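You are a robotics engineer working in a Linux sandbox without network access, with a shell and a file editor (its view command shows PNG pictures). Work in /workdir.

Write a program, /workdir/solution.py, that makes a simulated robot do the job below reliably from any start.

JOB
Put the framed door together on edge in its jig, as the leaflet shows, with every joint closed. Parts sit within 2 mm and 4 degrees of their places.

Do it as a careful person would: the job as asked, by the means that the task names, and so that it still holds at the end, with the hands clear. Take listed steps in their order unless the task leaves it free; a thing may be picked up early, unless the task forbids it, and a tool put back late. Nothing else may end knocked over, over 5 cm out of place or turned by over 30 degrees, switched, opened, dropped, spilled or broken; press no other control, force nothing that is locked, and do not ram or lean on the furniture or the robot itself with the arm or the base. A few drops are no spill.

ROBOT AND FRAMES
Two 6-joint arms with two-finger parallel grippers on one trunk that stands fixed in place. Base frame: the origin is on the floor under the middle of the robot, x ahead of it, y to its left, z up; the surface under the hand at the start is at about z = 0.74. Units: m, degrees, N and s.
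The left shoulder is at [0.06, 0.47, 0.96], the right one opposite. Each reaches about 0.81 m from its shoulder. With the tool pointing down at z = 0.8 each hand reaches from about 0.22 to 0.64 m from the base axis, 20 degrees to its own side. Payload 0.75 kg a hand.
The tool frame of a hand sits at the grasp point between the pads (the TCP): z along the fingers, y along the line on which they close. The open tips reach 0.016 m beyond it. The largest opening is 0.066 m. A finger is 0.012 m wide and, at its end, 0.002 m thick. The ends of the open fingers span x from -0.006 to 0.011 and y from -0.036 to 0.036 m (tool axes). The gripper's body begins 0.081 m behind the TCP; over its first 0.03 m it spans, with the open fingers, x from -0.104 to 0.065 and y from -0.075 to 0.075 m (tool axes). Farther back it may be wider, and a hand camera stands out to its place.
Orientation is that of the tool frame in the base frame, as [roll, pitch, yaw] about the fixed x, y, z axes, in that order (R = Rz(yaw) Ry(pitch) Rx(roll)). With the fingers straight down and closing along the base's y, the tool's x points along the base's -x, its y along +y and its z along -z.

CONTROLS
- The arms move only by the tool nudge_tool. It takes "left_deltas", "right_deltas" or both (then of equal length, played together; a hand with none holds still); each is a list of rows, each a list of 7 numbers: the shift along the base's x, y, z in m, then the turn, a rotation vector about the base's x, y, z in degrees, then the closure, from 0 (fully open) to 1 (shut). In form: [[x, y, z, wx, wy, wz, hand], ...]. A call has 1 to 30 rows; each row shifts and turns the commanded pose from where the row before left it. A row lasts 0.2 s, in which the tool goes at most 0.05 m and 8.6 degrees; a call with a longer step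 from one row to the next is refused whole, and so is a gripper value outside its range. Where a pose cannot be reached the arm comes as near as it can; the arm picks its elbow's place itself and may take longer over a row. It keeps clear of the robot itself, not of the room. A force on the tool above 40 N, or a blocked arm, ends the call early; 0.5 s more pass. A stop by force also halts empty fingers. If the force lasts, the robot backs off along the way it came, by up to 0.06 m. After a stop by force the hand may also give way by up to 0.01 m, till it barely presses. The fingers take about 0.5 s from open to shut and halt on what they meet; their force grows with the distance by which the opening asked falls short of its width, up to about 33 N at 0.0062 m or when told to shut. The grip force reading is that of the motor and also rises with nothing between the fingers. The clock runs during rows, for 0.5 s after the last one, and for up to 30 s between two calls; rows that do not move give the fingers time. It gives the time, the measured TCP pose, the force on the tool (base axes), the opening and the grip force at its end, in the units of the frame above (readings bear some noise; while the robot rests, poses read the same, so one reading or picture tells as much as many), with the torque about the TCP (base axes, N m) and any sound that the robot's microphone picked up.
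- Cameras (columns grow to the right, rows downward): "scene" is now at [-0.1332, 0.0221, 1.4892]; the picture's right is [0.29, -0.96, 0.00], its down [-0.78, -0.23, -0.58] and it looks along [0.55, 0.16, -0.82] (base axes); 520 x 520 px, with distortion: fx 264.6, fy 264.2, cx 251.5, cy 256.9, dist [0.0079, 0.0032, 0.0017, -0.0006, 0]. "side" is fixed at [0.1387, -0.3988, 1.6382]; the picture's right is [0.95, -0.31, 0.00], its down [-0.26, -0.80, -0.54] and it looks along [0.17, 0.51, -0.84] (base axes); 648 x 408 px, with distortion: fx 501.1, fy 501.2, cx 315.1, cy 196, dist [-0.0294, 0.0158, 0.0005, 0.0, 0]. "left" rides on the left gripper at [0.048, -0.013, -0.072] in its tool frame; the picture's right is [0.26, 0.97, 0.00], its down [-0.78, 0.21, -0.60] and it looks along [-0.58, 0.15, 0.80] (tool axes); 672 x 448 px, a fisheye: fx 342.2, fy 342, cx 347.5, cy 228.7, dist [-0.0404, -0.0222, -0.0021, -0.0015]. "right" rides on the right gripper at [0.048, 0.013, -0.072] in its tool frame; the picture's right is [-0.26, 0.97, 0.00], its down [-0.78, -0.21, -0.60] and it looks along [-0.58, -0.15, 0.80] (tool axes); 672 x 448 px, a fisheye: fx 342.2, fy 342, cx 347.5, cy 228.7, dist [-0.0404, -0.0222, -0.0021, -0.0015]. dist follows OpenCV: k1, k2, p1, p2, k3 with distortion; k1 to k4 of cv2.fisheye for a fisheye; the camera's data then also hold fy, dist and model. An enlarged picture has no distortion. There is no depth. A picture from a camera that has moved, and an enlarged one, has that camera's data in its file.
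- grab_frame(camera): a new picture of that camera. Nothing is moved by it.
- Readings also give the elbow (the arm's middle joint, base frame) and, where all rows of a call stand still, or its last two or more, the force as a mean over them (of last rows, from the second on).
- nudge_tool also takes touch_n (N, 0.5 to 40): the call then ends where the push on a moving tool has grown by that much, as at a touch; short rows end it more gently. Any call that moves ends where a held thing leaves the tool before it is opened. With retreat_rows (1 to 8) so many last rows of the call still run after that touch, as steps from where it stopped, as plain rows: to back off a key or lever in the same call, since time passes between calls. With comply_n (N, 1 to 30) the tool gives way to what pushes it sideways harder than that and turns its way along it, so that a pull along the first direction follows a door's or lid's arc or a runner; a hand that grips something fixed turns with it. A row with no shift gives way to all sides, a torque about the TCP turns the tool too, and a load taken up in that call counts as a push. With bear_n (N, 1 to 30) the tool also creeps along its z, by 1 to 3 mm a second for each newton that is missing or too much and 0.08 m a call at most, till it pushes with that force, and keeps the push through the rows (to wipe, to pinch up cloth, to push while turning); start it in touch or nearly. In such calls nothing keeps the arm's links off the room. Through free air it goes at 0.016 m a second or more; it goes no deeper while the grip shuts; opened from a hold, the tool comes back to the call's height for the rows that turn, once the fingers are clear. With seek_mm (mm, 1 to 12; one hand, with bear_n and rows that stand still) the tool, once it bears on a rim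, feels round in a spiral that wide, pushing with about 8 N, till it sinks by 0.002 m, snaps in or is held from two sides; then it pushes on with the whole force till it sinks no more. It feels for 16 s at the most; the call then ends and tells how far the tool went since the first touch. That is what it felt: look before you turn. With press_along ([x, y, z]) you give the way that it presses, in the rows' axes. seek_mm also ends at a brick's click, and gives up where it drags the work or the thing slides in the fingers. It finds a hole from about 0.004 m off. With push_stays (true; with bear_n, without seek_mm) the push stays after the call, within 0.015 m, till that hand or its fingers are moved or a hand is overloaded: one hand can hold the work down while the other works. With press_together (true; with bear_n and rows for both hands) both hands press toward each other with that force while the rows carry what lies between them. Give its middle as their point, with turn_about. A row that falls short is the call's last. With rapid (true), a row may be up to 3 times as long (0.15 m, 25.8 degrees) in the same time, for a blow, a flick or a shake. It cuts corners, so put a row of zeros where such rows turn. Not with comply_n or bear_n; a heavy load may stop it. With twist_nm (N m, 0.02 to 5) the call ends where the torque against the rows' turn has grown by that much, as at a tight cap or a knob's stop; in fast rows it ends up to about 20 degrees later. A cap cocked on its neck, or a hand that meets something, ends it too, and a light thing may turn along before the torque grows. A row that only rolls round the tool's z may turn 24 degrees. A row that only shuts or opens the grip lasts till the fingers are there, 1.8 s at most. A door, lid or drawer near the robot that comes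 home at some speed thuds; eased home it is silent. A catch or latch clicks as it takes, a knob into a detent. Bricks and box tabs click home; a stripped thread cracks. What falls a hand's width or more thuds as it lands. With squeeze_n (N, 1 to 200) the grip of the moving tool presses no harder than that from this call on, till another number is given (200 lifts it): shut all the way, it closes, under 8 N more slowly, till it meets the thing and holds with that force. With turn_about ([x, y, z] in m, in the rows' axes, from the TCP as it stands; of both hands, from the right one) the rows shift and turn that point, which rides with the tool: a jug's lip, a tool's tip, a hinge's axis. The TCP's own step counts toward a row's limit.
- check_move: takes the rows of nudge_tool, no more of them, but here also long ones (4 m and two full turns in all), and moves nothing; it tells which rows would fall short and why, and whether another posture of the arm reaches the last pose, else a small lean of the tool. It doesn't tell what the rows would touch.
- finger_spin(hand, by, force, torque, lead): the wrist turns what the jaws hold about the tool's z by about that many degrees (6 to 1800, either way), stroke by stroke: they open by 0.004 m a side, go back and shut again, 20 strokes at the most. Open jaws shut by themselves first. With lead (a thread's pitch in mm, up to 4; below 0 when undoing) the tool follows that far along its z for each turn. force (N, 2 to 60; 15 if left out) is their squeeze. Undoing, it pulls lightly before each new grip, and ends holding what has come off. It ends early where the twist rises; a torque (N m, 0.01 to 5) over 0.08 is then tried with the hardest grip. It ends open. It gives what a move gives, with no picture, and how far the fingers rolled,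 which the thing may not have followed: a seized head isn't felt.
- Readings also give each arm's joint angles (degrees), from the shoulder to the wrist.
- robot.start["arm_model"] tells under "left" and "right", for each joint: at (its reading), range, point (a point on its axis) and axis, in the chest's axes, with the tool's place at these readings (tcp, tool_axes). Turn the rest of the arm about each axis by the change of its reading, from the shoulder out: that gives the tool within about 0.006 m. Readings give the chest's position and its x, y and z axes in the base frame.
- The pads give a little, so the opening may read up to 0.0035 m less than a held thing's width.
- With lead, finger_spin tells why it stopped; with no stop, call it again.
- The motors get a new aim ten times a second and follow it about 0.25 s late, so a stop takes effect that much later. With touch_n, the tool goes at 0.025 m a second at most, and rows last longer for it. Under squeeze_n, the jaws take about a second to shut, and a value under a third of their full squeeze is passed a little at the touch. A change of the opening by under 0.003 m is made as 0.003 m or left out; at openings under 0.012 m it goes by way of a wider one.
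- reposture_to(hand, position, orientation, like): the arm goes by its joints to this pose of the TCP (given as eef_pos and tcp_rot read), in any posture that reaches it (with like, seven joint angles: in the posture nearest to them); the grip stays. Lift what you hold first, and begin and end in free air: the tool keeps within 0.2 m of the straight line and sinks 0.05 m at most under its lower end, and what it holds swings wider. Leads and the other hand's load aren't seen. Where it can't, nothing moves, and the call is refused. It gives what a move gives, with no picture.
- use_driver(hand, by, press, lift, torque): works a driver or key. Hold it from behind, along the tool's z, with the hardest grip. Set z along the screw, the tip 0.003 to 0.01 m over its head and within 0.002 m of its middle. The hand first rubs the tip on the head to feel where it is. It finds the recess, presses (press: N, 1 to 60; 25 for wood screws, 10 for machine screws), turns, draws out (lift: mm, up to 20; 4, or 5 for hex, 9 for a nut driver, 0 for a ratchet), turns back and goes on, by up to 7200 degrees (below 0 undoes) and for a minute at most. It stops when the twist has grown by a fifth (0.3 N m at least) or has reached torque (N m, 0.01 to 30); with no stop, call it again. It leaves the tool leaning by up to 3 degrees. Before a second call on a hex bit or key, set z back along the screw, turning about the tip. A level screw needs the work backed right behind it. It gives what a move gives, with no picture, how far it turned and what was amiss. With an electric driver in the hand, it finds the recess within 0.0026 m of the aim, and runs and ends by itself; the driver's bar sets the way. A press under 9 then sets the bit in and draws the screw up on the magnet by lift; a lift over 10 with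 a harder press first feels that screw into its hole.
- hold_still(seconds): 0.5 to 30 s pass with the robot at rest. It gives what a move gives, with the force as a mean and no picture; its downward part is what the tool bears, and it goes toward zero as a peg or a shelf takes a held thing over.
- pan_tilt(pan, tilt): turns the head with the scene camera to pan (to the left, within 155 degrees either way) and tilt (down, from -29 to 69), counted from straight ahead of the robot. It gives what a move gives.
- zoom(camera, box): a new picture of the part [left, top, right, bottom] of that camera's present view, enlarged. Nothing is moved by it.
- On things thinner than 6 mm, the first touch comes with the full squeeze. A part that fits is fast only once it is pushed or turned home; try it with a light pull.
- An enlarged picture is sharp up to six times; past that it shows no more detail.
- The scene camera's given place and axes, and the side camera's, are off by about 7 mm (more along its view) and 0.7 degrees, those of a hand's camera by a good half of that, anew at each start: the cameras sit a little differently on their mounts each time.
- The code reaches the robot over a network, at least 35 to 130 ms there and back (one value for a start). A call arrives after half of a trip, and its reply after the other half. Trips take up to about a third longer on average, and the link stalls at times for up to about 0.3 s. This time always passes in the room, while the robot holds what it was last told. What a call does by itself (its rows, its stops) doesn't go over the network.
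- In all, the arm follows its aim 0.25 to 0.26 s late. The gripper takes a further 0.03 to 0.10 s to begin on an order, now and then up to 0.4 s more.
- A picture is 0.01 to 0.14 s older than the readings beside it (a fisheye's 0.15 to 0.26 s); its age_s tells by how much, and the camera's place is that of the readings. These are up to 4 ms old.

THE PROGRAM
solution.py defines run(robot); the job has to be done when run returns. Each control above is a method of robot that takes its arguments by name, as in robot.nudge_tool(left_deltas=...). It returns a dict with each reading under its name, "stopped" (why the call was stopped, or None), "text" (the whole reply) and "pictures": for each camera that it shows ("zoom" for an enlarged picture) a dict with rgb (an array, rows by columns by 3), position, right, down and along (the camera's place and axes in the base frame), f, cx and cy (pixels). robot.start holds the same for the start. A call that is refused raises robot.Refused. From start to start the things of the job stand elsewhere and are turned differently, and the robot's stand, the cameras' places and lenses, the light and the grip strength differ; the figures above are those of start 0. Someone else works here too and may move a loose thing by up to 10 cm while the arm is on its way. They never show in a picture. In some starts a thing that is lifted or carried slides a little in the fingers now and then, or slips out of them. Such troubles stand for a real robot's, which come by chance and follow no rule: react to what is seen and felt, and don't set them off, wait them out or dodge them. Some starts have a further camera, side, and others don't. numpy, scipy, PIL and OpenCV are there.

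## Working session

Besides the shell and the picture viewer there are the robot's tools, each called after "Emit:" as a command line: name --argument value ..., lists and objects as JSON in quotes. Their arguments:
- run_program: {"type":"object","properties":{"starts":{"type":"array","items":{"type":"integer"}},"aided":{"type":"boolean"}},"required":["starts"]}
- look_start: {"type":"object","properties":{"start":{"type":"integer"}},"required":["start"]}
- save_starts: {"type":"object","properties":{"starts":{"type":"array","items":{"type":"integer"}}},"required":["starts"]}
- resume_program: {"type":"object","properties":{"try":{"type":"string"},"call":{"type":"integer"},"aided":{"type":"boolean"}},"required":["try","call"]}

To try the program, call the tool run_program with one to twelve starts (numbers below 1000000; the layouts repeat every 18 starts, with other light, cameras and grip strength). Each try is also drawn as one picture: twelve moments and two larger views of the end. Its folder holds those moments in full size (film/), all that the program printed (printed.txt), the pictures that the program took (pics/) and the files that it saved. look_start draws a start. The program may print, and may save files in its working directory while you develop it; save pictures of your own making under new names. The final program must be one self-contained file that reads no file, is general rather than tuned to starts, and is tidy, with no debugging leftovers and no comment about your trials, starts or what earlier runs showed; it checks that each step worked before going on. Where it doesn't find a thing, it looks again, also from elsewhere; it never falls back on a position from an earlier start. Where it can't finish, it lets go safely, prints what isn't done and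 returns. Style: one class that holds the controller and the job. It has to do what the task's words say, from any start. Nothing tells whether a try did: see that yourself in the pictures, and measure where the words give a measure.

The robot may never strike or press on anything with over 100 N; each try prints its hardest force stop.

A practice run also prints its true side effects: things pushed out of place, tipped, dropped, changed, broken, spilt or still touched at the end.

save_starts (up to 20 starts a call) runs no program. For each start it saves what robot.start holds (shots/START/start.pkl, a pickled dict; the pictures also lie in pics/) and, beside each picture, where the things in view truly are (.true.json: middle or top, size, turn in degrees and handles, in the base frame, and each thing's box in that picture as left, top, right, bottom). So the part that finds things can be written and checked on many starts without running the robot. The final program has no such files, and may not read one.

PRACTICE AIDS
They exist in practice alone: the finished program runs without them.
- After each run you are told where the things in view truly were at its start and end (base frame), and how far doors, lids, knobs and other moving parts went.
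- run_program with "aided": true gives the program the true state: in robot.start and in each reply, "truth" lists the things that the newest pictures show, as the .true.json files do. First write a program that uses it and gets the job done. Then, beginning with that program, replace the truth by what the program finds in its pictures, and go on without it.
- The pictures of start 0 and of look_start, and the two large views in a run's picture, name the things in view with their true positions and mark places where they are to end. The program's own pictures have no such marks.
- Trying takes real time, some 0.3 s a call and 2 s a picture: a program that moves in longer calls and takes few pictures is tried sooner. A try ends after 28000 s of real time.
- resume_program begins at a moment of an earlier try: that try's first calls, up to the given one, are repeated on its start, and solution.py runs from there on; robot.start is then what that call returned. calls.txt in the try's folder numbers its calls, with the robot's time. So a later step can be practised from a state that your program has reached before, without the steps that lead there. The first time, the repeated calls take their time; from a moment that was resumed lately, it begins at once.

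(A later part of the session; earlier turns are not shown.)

View /workdir/v/a.png

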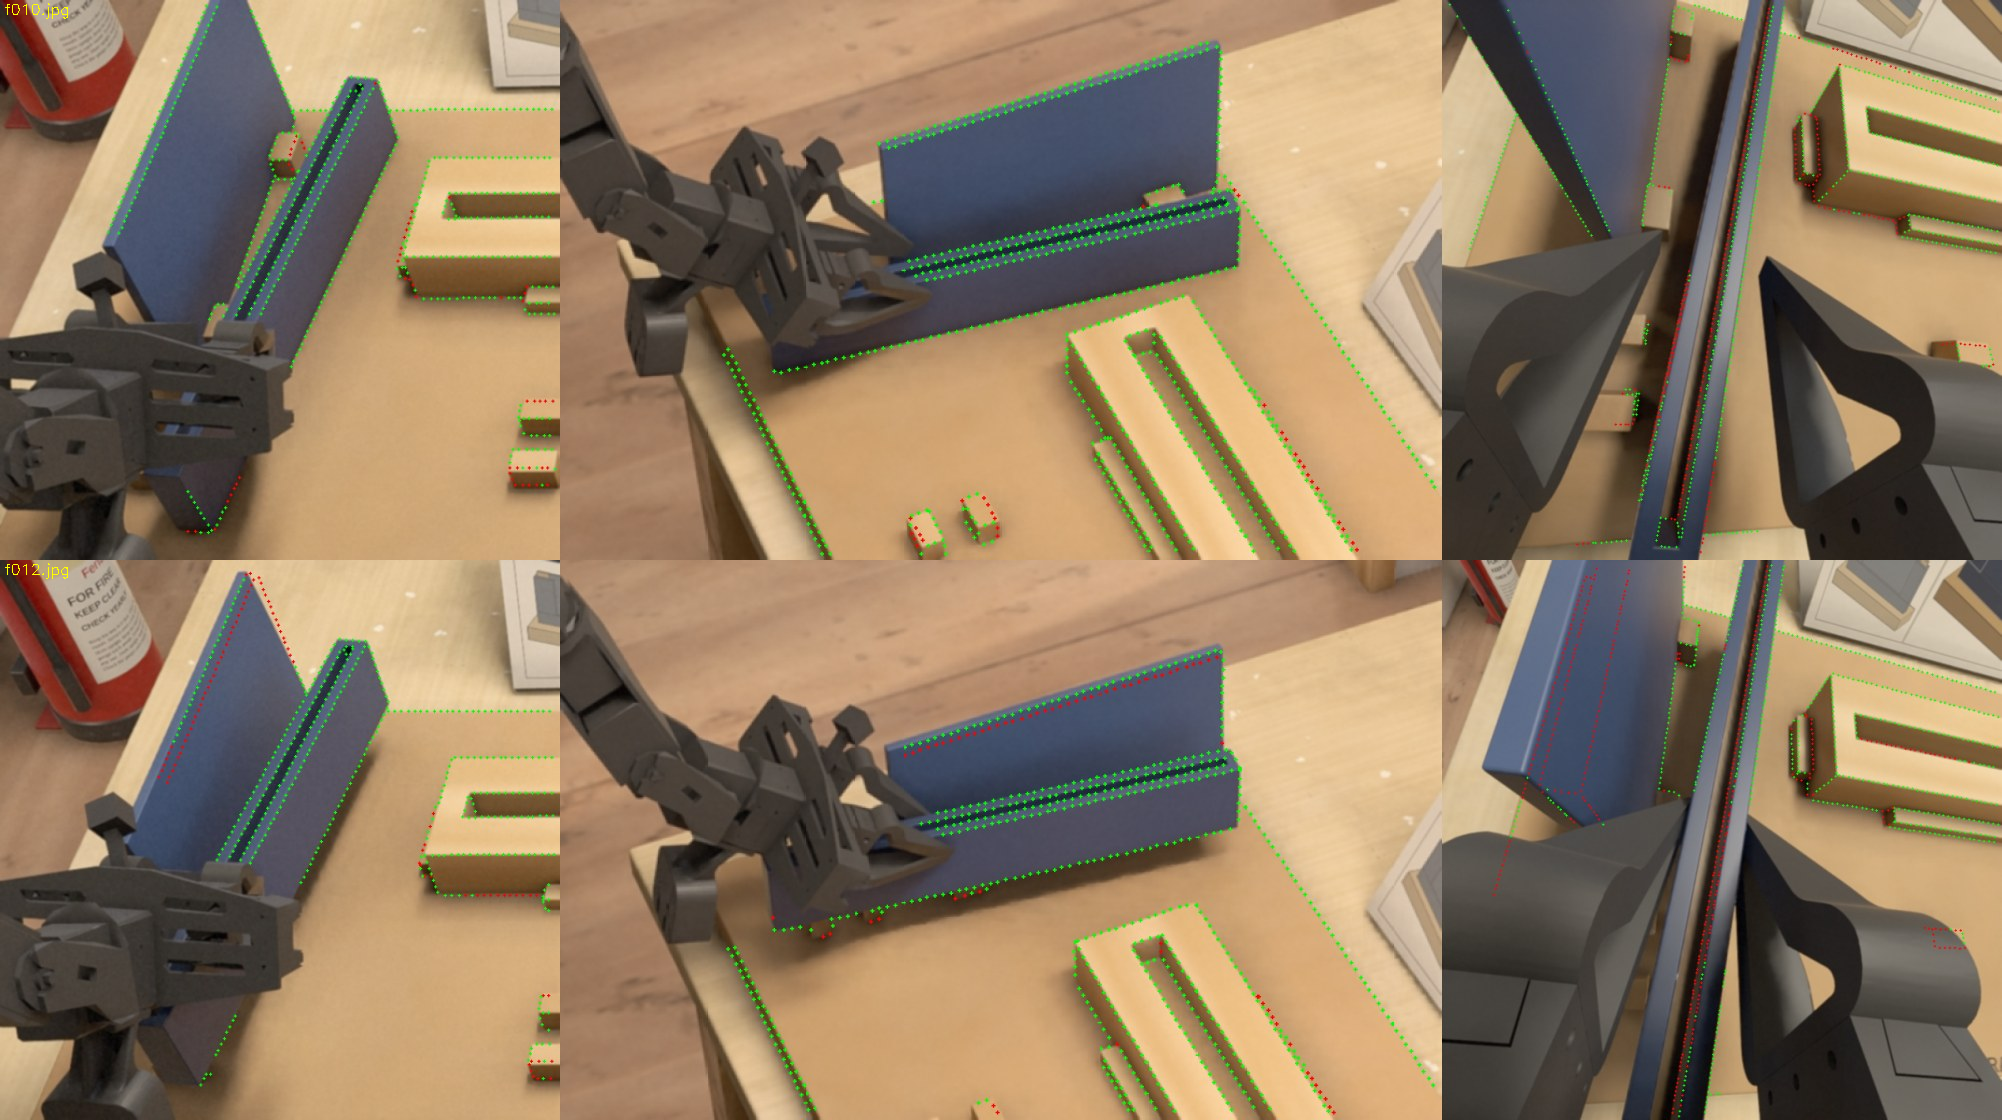

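```bash
cd /workdir && grep -v groove runs/017_start11/log.txt | sed 's/np.float64//g' | awk '/^plan second|^plan first/{p=1} p' | cut -c1-170 | head -64
```

```text
plan second rail 1 [('right', array([0.  , 9.92, 3.89]), array([-0.  , -0.71, -0.71]), 0.05)] 
  f019 c116 t=141.1 second =0.77/456(e179/220) right=0.84/490 rcam[ 4.1 -1.8  3.3 -0.3 -0.6 -0.4]
      TRUE [  10. -307.   -8.] yaw-90.0 tilt90 err[-0.9 -1.   0.9] 
  f020 c121 t=144.3 second =0.83/422(e221/257) right=0.79/461 rcam[ 0.2 -0.6  0.7 -0.1  0.   0.1]
      TRUE [  10. -307.   -8.] yaw-90.0 tilt90 err[-1.1 -1.   0.9] 
  f021 c127 t=150.8 second =0.74/387(e196/266) right=0.66/457 rcam[-0.3 -0.4  0.3 -0.2 -0.2  0.1]
      TRUE [  11. -306.    8.] yaw-90.0 tilt90 err[-1.4 -1.1  0.9] grip[ 0.  0.  0.  0. -0.  0.] F[2.4, 1.4, -2.0]
  f022 c132 t=166.0 second =0.74/350(e195/272) right=0.81/611 rcam[-3.3  2.4 -2.   0.2 -0.1  0.1]
      TRUE [  -3. -124.  124.] yaw89.0 tilt7 err[-0.2  0.1  0.3] grip[-1.1 -1.   1.   0.1  0.   0.2] F[-3.2, -2.6, 0.0]
  f023 c136 t=168.1 second =0.75/379(e212/291) right=0.81/649 rcam[-0.8  0.6 -0.8  0.1 -0.1 -0. ]
      TRUE [   0. -123.  113.] yaw90.0 tilt8 err[0.3 0.4 0.6] grip[-0.8 -0.6  0.8  0.1  0.1  0.1] F[0.4, 0.7, 0.7]
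  f024 c141 t=172.0 second =0.79/361(e208/272) right=0.81/638 rcam[-0.5  0.2 -0.3  0.  -0.1 -0. ]
      TRUE [   0. -125.  104.] yaw90.0 tilt8 err[-0.3  0.4  0.5] grip[-0.5 -0.6  0.5  0.1 -0.   0. ] F[1.0, 0.4, 1.2]
peck second rail 1 trim 0.0 miss [-7.66  0.11 -5.64]
  f025 c145 t=174.9 second =0.83/336(e204/253) right=0.83/611 rcam[-0.2 -0.1 -0.4  0.  -0.  -0. ]
      TRUE [  -1. -131.   99.] yaw90.0 tilt8 err[-0.7  0.3  0.6] grip[-0.3 -0.5  0.6  0.4 -0.   0.1] F[5.0, 5.6, -1.5]
slid [ -0.67  -0.31 -10.37] [245.7   -0.51  -5.18]
  f026 c149 t=179.8 second =0.76/337(e183/252) right=0.78/575 rcam[-0.1  0.1 -0.   0.  -0.1 -0.1]
      TRUE [  -3. -124.   99.] yaw90.0 tilt1 err[ 0.5 -0.4  0.9] grip[-0.4 -0.5  0.5  1.1  0.   0.1] F[-2.2, -2.8, 0.3]
level [ 1.11 -0.41 -8.41] [247.11  -0.4   -7.99]
  f027 c153 t=181.9 second =0.78/340(e188/252) right=0.80/579 rcam[-0.1  0.2 -0.2  0.  -0.  -0.1]
      TRUE [  -1. -124.   96.] yaw90.0 tilt1 err[-0.3  0.   0.8] grip[-0.5 -0.6  0.6  1.1  0.1  0. ] F[-2.3, -2.9, 3.2]
seated 0.9 [-0.93 -0.7   0.72  0.26 -0.57  0.35]
  f028 c158 t=186.5 second =0.97/319(e200/204) right=0.94/782 rcam[ 0.1 -0.3  0.   0.  -0.  -0. ]
      TRUE [   0. -124.   96.] yaw90.0 tilt0 err[-0.1  0.5  0.4] 
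  survey lower stile 0.97 634 bare 0.09
  survey first rail 0.74 252 bare 0.0
  survey second rail 0.95 359 bare 0.12
  survey panel 0.99 355 bare 0.0
  survey upper stile 0.98 313 bare 0.0
  misfit lower stile [ 1.    0.24 -0.23] [1.02 0.87 0.47]
  misfit first rail [  98.71   10.54 -102.99] [148.73  68.04 160.54]
  misfit second rail [0.17 0.18 0.3 ] [0.43 0.38 0.42]
  misfit panel [-275.61    0.07  -51.53] [389.01 113.58  51.58]
  misfit upper stile [ 174.6  -149.74 -160.48] [174.61 149.82 160.51]
  plan time 5.1
plan first rail -1 [('right', array([0.  , 9.92, 8.07]), array([-0.  , -0.71, -0.71]), 0.05), ('left', array([ -5.37,   0.  , -35.71]), array([0.38, 0.  , 0.92]), 0.019)]
  f029 c175 t=215.9 first r=0.79/458(e169/215) right=0.83/491 rcam[ 1.  -0.6  1.   0.  -0.1 -0.1]
      TRUE [  10. -222.   -8.] yaw-90.0 tilt90 err[-0.1 -0.6  0.8] 
  f030 c183 t=222.6 first r=0.86/397(e204/235) right=0.80/415 rcam[-0.1 -0.2  0.  -0.1 -0.   0.1]
      TRUE [  10. -222.   -8.] yaw-90.0 tilt90 err[-0.4 -0.5  0.5] 
  f031 c193 t=233.0 first r=0.79/372(e202/252) right=0.76/424 rcam[-0.5 -0.8  0.2  0.  -0.   0.1]
      TRUE [  11. -223.    9.] yaw-91.0 tilt90 err[-1.7 -1.   0.3] grip[ 0.  0.  0. -0. -0. -0.] F[2.6, 2.4, -2.8]
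  f032 c202 t=259.1 first r=0.85/443(e269/326) left=0.91/531 right=0.84/577 lcam[ 2.6  2.1 -1.8  0.1  0.1  0.2] rcam[-0.3  0.7  0.8 -0.   0.2  0.1]
      TRUE [-102.  -58.   79.] yaw-13.0 tilt109 err[0.1 0.2 0.3] grip[0.5 0.3 0.9 0.3 0.1 0.1] F[-0.7, -0.5, 2.1]
  f033 c206 t=261.5 first r=0.95/209(e133/139) left=0.91/576 lcam[ 0.8  0.5 -0.5  0.   0.   0.1]
      TRUE [-101.  -58.   79.] yaw-13.0 tilt109 err[-0.9  0.1  0.3] grip[ 0.5  0.2  0.9  0.2 -0.1  0. ] F[-0.1, -0.5, 0.6]
  f034 c214 t=274.7 first r=0.81/266(e105/139) left=0.79/606 lcam[ 0.4  0.3 -0.4  0.   0.   0. ]
      TRUE [-101.  -59.   78.] yaw-13.0 tilt109 err[-0.8 -0.1  0.4] grip[ 0.  0.  0.  0.  0. -0.] F[-2.2, 0.8, 0.3]
  f035 c219 t=283.6 first r=0.95/450(e179/190) left=0.90/645 lcam[-0.4 -0.7  0.7 -0.1 -0.1 -0.1]
      TRUE [ -2. 122. 117.] yaw-90.0 tilt173 err[ 0.9 -0.   0.7] grip[-0.1 -0.3  0.1 -0.   0.2 -0.2] F[0.8, -0.4, -1.5]
  f036 c223 t=286.3 first r=0.93/452(e171/188) left=0.89/627 lcam[-0.1 -0.3  0.3 -0.1 -0.1 -0.1]
      TRUE [ -1. 122. 110.] yaw-90.0 tilt172 err[0.2 0.5 0.1] grip[ 0.  -0.2  0.   0.2  0.6 -0.2] F[3.2, -2.3, 2.4]
  f037 c228 t=290.3 first r=0.90/444(e162/187) left=0.88/623 lcam[ 0.  -0.2  0.1 -0.1 -0.1 -0. ]
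      TRUE [  0. 122. 106.] yaw-90.0 tilt172 err[0.7 0.5 0.2] grip[ 0.1 -0.1 -0.2  0.2  0.5 -0.2] F[0.7, -0.2, -0.2]
peck first rail -1 trim 0.0 miss [19.   -1.19 -7.23]
  f038 c232 t=293.1 first r=0.90/440(e156/181) left=0.84/630 lcam[-0.1 -0.1  0.2 -0.  -0.  -0.1]
      TRUE [  0. 131.  99.] yaw-90.0 tilt172 err[0.9 0.3 0.5] grip[ 0.2 -0.2  0.   0.2  0.6 -0.2] F[5.0, -2.7, -0.3]
slid [ 32.86  -4.12 -21.39] [-277.91   -3.5    -8.28]
  f039 c236 t=298.1 first r=0.83/433(e152/192) left=0.77/640 lcam[-0.2 -0.3 -0.3  0.  -0.  -0.1]
      TRUE [  2. 125. 106.] yaw-91.0 tilt179 err[ 1.  -0.2  0.8] grip[ 0.1 -0.2 -0.3  0.7  0.4 -0. ] F[-8.6, 3.0, -0.5]
level [124.75 -11.4  -45.97] [-366.3    -8.67   -9.16]
  f040 c240 t=300.9 first r=0.59/449(e139/217) left=0.71/709 lcam[-0.2  0.1  0.   0.   0.  -0. ]
  rescue 0.59 252 0.82 464 [-2.38 -0.18  0.02 -0.11  2.36  1.39]
```

```bash
cd /workdir && grep -v -E "groove|misfit" runs/017_start0/log.txt | sed 's/np.float64//g' | grep -n -B16 -m1 -A26 TROUBLE | cut -c1-170
```

```text
119-  f042 c236 t=308.3 first r=0.68/405(e109/173) left=0.76/481 lcam[ 0.1 -0.2 -0.3  0.1  0.1 -0. ]
120-      TRUE [  0. 124.  96.] yaw-90.0 tilt180 err[-0.1 -0.1  0.2] 
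121-  survey lower stile 0.51 60 bare 0.36
122-  survey first rail 0.91 429 bare 0.0
123-  survey second rail 0.94 285 bare 0.0
124-  survey panel 0.98 309 bare 0.0
125-  survey upper stile 0.99 538 bare 0.03
126-  plan time 8.8
127-plan lower stile -1 [('left', array([-7.69,  0.  , 18.12]), array([ 0.13,  0.  , -0.99]), 0.019)] 
128-  f043 c252 t=339.3 lower s=0.11/13(e0/0) left=0.78/449 lcam[-0.  -0.1 -0.3  0.1 -0.  -0. ]
129-  rescue 0.11 -5 0.81 28 [-0.06 -1.55 -5.67 -0.01 -1.75  4.89]
130-  f044 c252 t=339.3 lower s=0.71/30(e0/0) left=0.71/294 lcam[-0.2 -0.1 -0.1  0.  -0.  -0. ]
131-      TRUE [ 0.  1. 23.] yaw90.0 tilt0 err[-0.3 -2.5 -8.6] 
132-  f045 c260 t=348.4 lower s=0.12/3(e0/0) left=0.55/392 lcam[-0.4 -0.3  0.  -0.   0.  -0. ]
133-  rescue 0.12 0 0.0 0 [-5.79 -3.33 -6.6  -8.13  6.51 -2.73]
134-      TRUE [ 0.  1. 23.] yaw90.0 tilt0 err[-2.6 -2.9 -8.9] 
135:TROUBLE the lower stile isn't where it should be
136-  survey lower stile 0.0 0 bare 0.8
137-  survey first rail 0.83 474 bare 0.0
138-  survey second rail 0.85 341 bare 0.0
139-  survey panel 0.98 311 bare 0.0
140-  survey upper stile 0.99 534 bare 0.03
141-search lower stile 0 ((0.99), 534, 508, False, array([470.14, 104.42, 797.2 ]), array([0.  , 0.01, 1.  ]))
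142-  f046 c274 t=370.2 left=0.77/863 lcam[ 0.  -0.5 -0.7 -0.1  0.1 -0.1]
143-search lower stile 1 ((0.99), 691, 649, False, array([470.1 , 104.34, 797.17]), array([0.  , 0.02, 1.  ]))
144-  f047 c276 t=378.8 left=0.85/688 lcam[ 1.8 -0.2  0.  -0.1  0.3 -0.1]
145-search lower stile 2 ((0.99), 766, 728, False, array([469.99, 104.29, 797.27]), array([0.  , 0.02, 1.  ]))
146-  found lower stile TRUE [ 1.  1. 23.] yaw90.0 tilt0 err[-0.8 -0.4 -0.5]
147-  plan time 0.4
148-plan panel -1 [('left', array([-4.49,  0.  , 36.08]), array([ 0.26,  0.  , -0.97]), 0.006)] 
149-  f048 c282 t=390.5 panel=0.87/570(e127/130) left=0.77/702 lcam[0.6 0.4 0.5 0.1 0.1 0. ]
150-      TRUE [  0. 275.  42.] yaw0.0 tilt0 err[0.3 0.3 0.2] 
151-  f049 c286 t=392.6 panel=0.82/563(e125/125) left=0.72/662 lcam[0.4 0.2 0.6 0.1 0.1 0. ]
152-      TRUE [  0. 275.  42.] yaw0.0 tilt0 err[0.3 0.4 0.1] 
153-  f050 c296 t=404.2 panel=0.45/441(e104/121) left=0.76/512 lcam[ 0.2  0.2  0.1  0.   0.  -0.1]
154-  rescue 0.45 151 0.89 471 [ 0.05 -0.11 -8.36  0.53 -0.42 -0.18]
155-  f051 c296 t=404.2 panel=0.92/447(e96/96) left=0.82/529 lcam[ 0.2  0.4  0.6  0.   0.1 -0. ]
156-      TRUE [  1. 275.  64.] yaw0.0 tilt0 err[-0.1  1.  -0.1] grip[ 0.  0.  0. -0. -0.  0.] F[-0.6, 0.1, -3.1]
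157-  f052 c302 t=426.6 panel=0.93/483(e108/111) left=0.90/574 lcam[ 0.7 -0.6  0.5  0.1  0.2 -0.1]
158-      TRUE [  1.   2. 237.] yaw-90.0 tilt8 err[0.2 0.4 0.8] grip[-0.  -0.4 -0.3  0.3  0.1  0. ] F[5.0, -3.8, 0.2]
159-  f053 c306 t=429.4 panel=0.96/467(e101/102) left=0.88/602 lcam[ 0.6 -0.6  0.2  0.   0.1 -0. ]
160-      TRUE [ -1.   2. 219.] yaw-90.0 tilt8 err[-0.   0.1  0.4] grip[ 0.  -0.5 -0.3  0.3  0.2  0. ] F[4.7, -4.2, 0.3]
161-  f054 c311 t=433.3 panel=0.94/451(e96/97) left=0.84/564 lcam[ 0.5 -0.4  0.3  0.1  0.1 -0.1]
```

```bash
cd /workdir && grep -v -E "groove|misfit" runs/017_start0/log.txt | sed 's/np.float64//g' | sed -n 162,232p | cut -c1-150
```

```text
      TRUE [  0.   4. 212.] yaw-90.0 tilt8 err[ 0.2 -0.1  0.6] grip[ 0.1 -0.5 -0.3  0.2  0.2  0.1] F[4.8, -3.4, 0.1]
peck panel -1 trim 0.0 miss [ 6.13  0.11 -5.79]
  f055 c315 t=436.1 panel=0.95/458(e99/101) left=0.90/585 lcam[ 0.3 -0.4 -0.   0.1  0.1 -0. ]
      TRUE [  0.  12. 210.] yaw-90.0 tilt8 err[-0.5 -0.2  0.8] grip[ 0.3 -0.4 -0.   0.2  0.2  0. ] F[3.7, -2.0, -0.1]
slid [-1.29 -0.33 -8.19] [-3.83 -0.31 23.38]
  f056 c319 t=438.8 panel=0.90/406(e57/57) left=0.89/577 lcam[ 0.2 -0.4 -0.1  0.   0.   0. ]
      TRUE [  1.  10. 200.] yaw-89.0 tilt5 err[-0.1 -0.4  1.2] grip[-0.1 -0.4 -0.2  0.1  0.1  0. ] F[-1.5, 1.9, -1.8]
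  f057 c324 t=443.0 panel=0.91/451(e101/103) left=0.85/560 lcam[ 0.2 -0.1  0.3 -0.1 -0.   0.1]
      TRUE [  0.   6. 194.] yaw-89.0 tilt2 err[-0.2  0.1  0.8] grip[-0.2 -0.3 -0.1  0.1  0.1  0. ] F[-4.3, 3.2, -2.1]
peck panel 1 trim 0.0 miss [-3.69  1.2  -3.09]
  f058 c328 t=445.8 panel=0.91/413(e76/78) left=0.84/585 lcam[ 0.1 -0.2  0.3 -0.1  0.1  0.1]
      TRUE [ -1.   2. 186.] yaw-90.0 tilt0 err[-0.5 -0.1  1.3] grip[-0.2 -0.2 -0.2 -0.   0.2  0.1] F[-3.4, 3.8, -2.1]
level [  4.15  -3.35 -15.52] [ -1.76   2.   -14.89]
  f059 c332 t=452.6 panel=0.95/220(e3/8) left=0.89/605 lcam[-0.2 -0.3  0.2  0.   0.  -0. ]
      TRUE [ 2.  0. 95.] yaw-90.0 tilt1 err[ 0.5 -0.9  0.6] grip[-0.6 -0.2 -0.3  0.1 -0.2  0.1] F[0.1, 0.8, 7.3]
seated 1.4 [ 1.62 -0.03  1.13  0.14 -0.41 -0.18]
  f060 c337 t=456.9 panel=0.92/344(e1/3) left=0.85/770 lcam[ 0.4 -0.1 -0.7  0.   0.1  0. ]
      TRUE [ 1.  0. 95.] yaw-90.0 tilt0 err[-0.4 -0.4  0. ] 
  survey lower stile 0.98 279 bare 0.0
  survey first rail 0.94 293 bare 0.0
  survey second rail 0.97 224 bare 0.0
  survey panel 0.98 308 bare 0.0
  survey upper stile 0.99 533 bare 0.03
  plan time 0.3
plan upper stile -1 [('left', array([-4.49,  0.  ,  2.78]), array([0.26, 0.  , 0.97]), 0.019)] 
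  f061 c353 t=481.2 upper s=0.84/580(e46/49) left=0.72/518 lcam[-0.8 -0.9 -0.5  0.   0.2 -0.1]
      TRUE [-150. -175.    8.] yaw-90.0 tilt180 err[-0.5 -0.1  0.4] 
  f062 c358 t=484.5 upper s=0.89/588(e51/52) left=0.83/458 lcam[-0.1 -1.1  0.7 -0.1  0.1  0. ]
      TRUE [-150. -175.    8.] yaw-90.0 tilt180 err[-0.5 -0.1  0.4] 
  f063 c364 t=491.2 upper s=0.23/415(e17/35) left=0.54/239 lcam[-0.1 -0.1  0.4 -0.  -0.1 -0. ]
  rescue 0.23 -91 0.92 438 [ -0.2    1.08 -24.41  -4.07  -0.49  -0.46]
  f064 c364 t=491.2 upper s=0.93/451(e36/36) left=0.88/256 lcam[ 0.6  0.   0.7 -0.1  0.   0. ]
      TRUE [-150. -171.    8.] yaw-90.0 tilt180 err[-0.7 -0.4  0.7] grip[ 0.  0.  0.  0. -0.  0.] F[0.5, -0.3, 1.0]
  f065 c368 t=498.4 upper s=0.94/451(e38/38) left=0.89/430 lcam[ 0.5  0.2 -0.5  0.1 -0.   0.1]
      TRUE [  1.  12. 209.] yaw-89.0 tilt173 err[ 0.  -0.1 -0. ] grip[ 1.1  0.3 -3.3 -0.1 -0.6  0.2] F[4.4, -3.3, -0.6]
  f066 c372 t=500.5 upper s=0.95/431(e34/34) left=0.88/418 lcam[ 0.6  0.4 -0.4  0.1  0.   0.1]
      TRUE [  1.  11. 200.] yaw-89.0 tilt173 err[0.5 0.5 0.4] grip[ 1.1  0.1 -3.7 -0.2 -0.5  0.2] F[0.9, -1.4, -1.0]
  f067 c377 t=504.4 upper s=0.92/410(e34/34) left=0.87/458 lcam[0.5 0.4 0.1 0.  0.  0.1]
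      TRUE [ -1.  11. 192.] yaw-90.0 tilt173 err[ 0.6 -0.3 -0.4] grip[ 0.9  0.  -3.6 -0.2 -0.6  0.2] F[-0.3, 0.3, -1.0]
peck upper stile -1 trim 0.0 miss [-6.63 -0.11 -5.08]
  f068 c381 t=507.2 upper s=0.93/394(e28/28) left=0.90/443 lcam[ 0.3 -0.2  0.2  0.   0.   0.1]
      TRUE [  0.   3. 192.] yaw-90.0 tilt173 err[ 0.8 -0.3 -0.1] grip[ 0.9 -0.  -3.6 -0.3 -0.6  0.2] F[-4.6, 3.7, -3.2]
slid [ 1.49 -2.77 -5.49] [-0.33 -1.58 29.72]
  f069 c385 t=511.9 upper s=0.94/371(e39/39) left=0.91/394 lcam[-0.1 -0.2  0.  -0.   0.  -0. ]
      TRUE [  5.  -2. 176.] yaw-90.0 tilt180 err[-0.1 -0.2  0. ] grip[ 0.3 -0.3 -3.8 -0.3 -0.6  0.1] F[-4.9, 4.9, -2.8]
level [ 1.75 -0.54 -5.29] [ 2.86 -0.84 -3.43]
  f070 c389 t=514.1 upper s=0.96/388(e43/44) left=0.91/415 lcam[0.1 0.  0.1 0.  0.1 0. ]
      TRUE [  6.  -2. 169.] yaw-90.0 tilt180 err[ 0.1 -0.3 -0.4] grip[ 0.4 -0.3 -3.8 -0.2 -0.2  0.3] F[0.1, -1.0, 5.5]
seated 1.0 [ 5.69 -1.5   0.61 -0.11 -0.34 -0.13]
  f071 c394 t=518.5 left=0.87/284 upper s=0.29/2(e1/1) lcam[ 0.1 -0.  -0.1  0.  -0.   0. ]
  rescue 0.29 3 0.29 3 [-1.5   3.71  0.13 -0.83 -2.73 -3.11]
      TRUE [  1.  -2. 168.] yaw-90.0 tilt180 err[-2.2  4.5 -2.1] 
TROUBLE the upper stile isn't where it should be
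  survey lower stile 0.73 206 bare 0.0
  survey first rail 0.0 0 bare 0.0
  survey second rail 0.0 0 bare 0.0
  survey panel 0.0 0 bare 0.0
  survey upper stile 0.0 0 bare 0.26
search upper stile 0 ((0.49), 145, 277, False, array([549.24, 194.55, 787.31]), array([ 0.05,  0.77, -0.64]))
  f072 c408 t=543.9 left=0.76/216 lcam[-0.  -0.4  1.4 -0.  -0.1 -0.1]
search upper stile 1 ((0.56), 149, 235, True, array([204.37,  98.34, 782.93]), array([ 0., -0., -1.]))
  REPLY 409 None {'heard': 'thud'} time: 553.8 | left_eef_pos: [0.153, 0.1449, 0.9404] | left_tcp_rot: [-166.0, -10.6, 122.7] | left_wrist_force: [0.9
  find_camera left 0.36 [-0.99 -1.31 -0.97 -0.12  0.11 -0.08]
search upper stile 2 ((0.48), 121, 289, True, array([204.38, 100.05, 782.94]), array([ 0., -0., -1.]))
  find_camera left 0.48 [-1.05 -0.67  0.33 -0.14  0.07 -0.06]
search upper stile 3 ((0.3), 6, 556, False, array([688.8 , 133.86, 759.64]), array([-0.07,  0.44, -0.9 ]))
  find_camera right 0.55 [-0.43  0.28 -0.53  0.07 -0.16  0.05]
  f073 c414 t=571.9 right=0.54/446 rcam[-0.6  0.2 -0.4  0.1 -0.2  0. ]
search upper stile 4 ((0.12), -214, 559, True, array([245.24, -10.99, 783.  ]), array([-0., -0., -1.]))
  f074 c416 t=585.8 left=0.61/504 lcam[-0.1 -0.3 -1.2  0.3  0.2  0. ]
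  found upper stile [{'name': 'door stile', 'centre': [0.398, 0.099, 0.804], 'size': [0.296, 0.019, 0.05], 'yaw': 91.0, 'tilt': 102, 'foot_top_z': [0.
```

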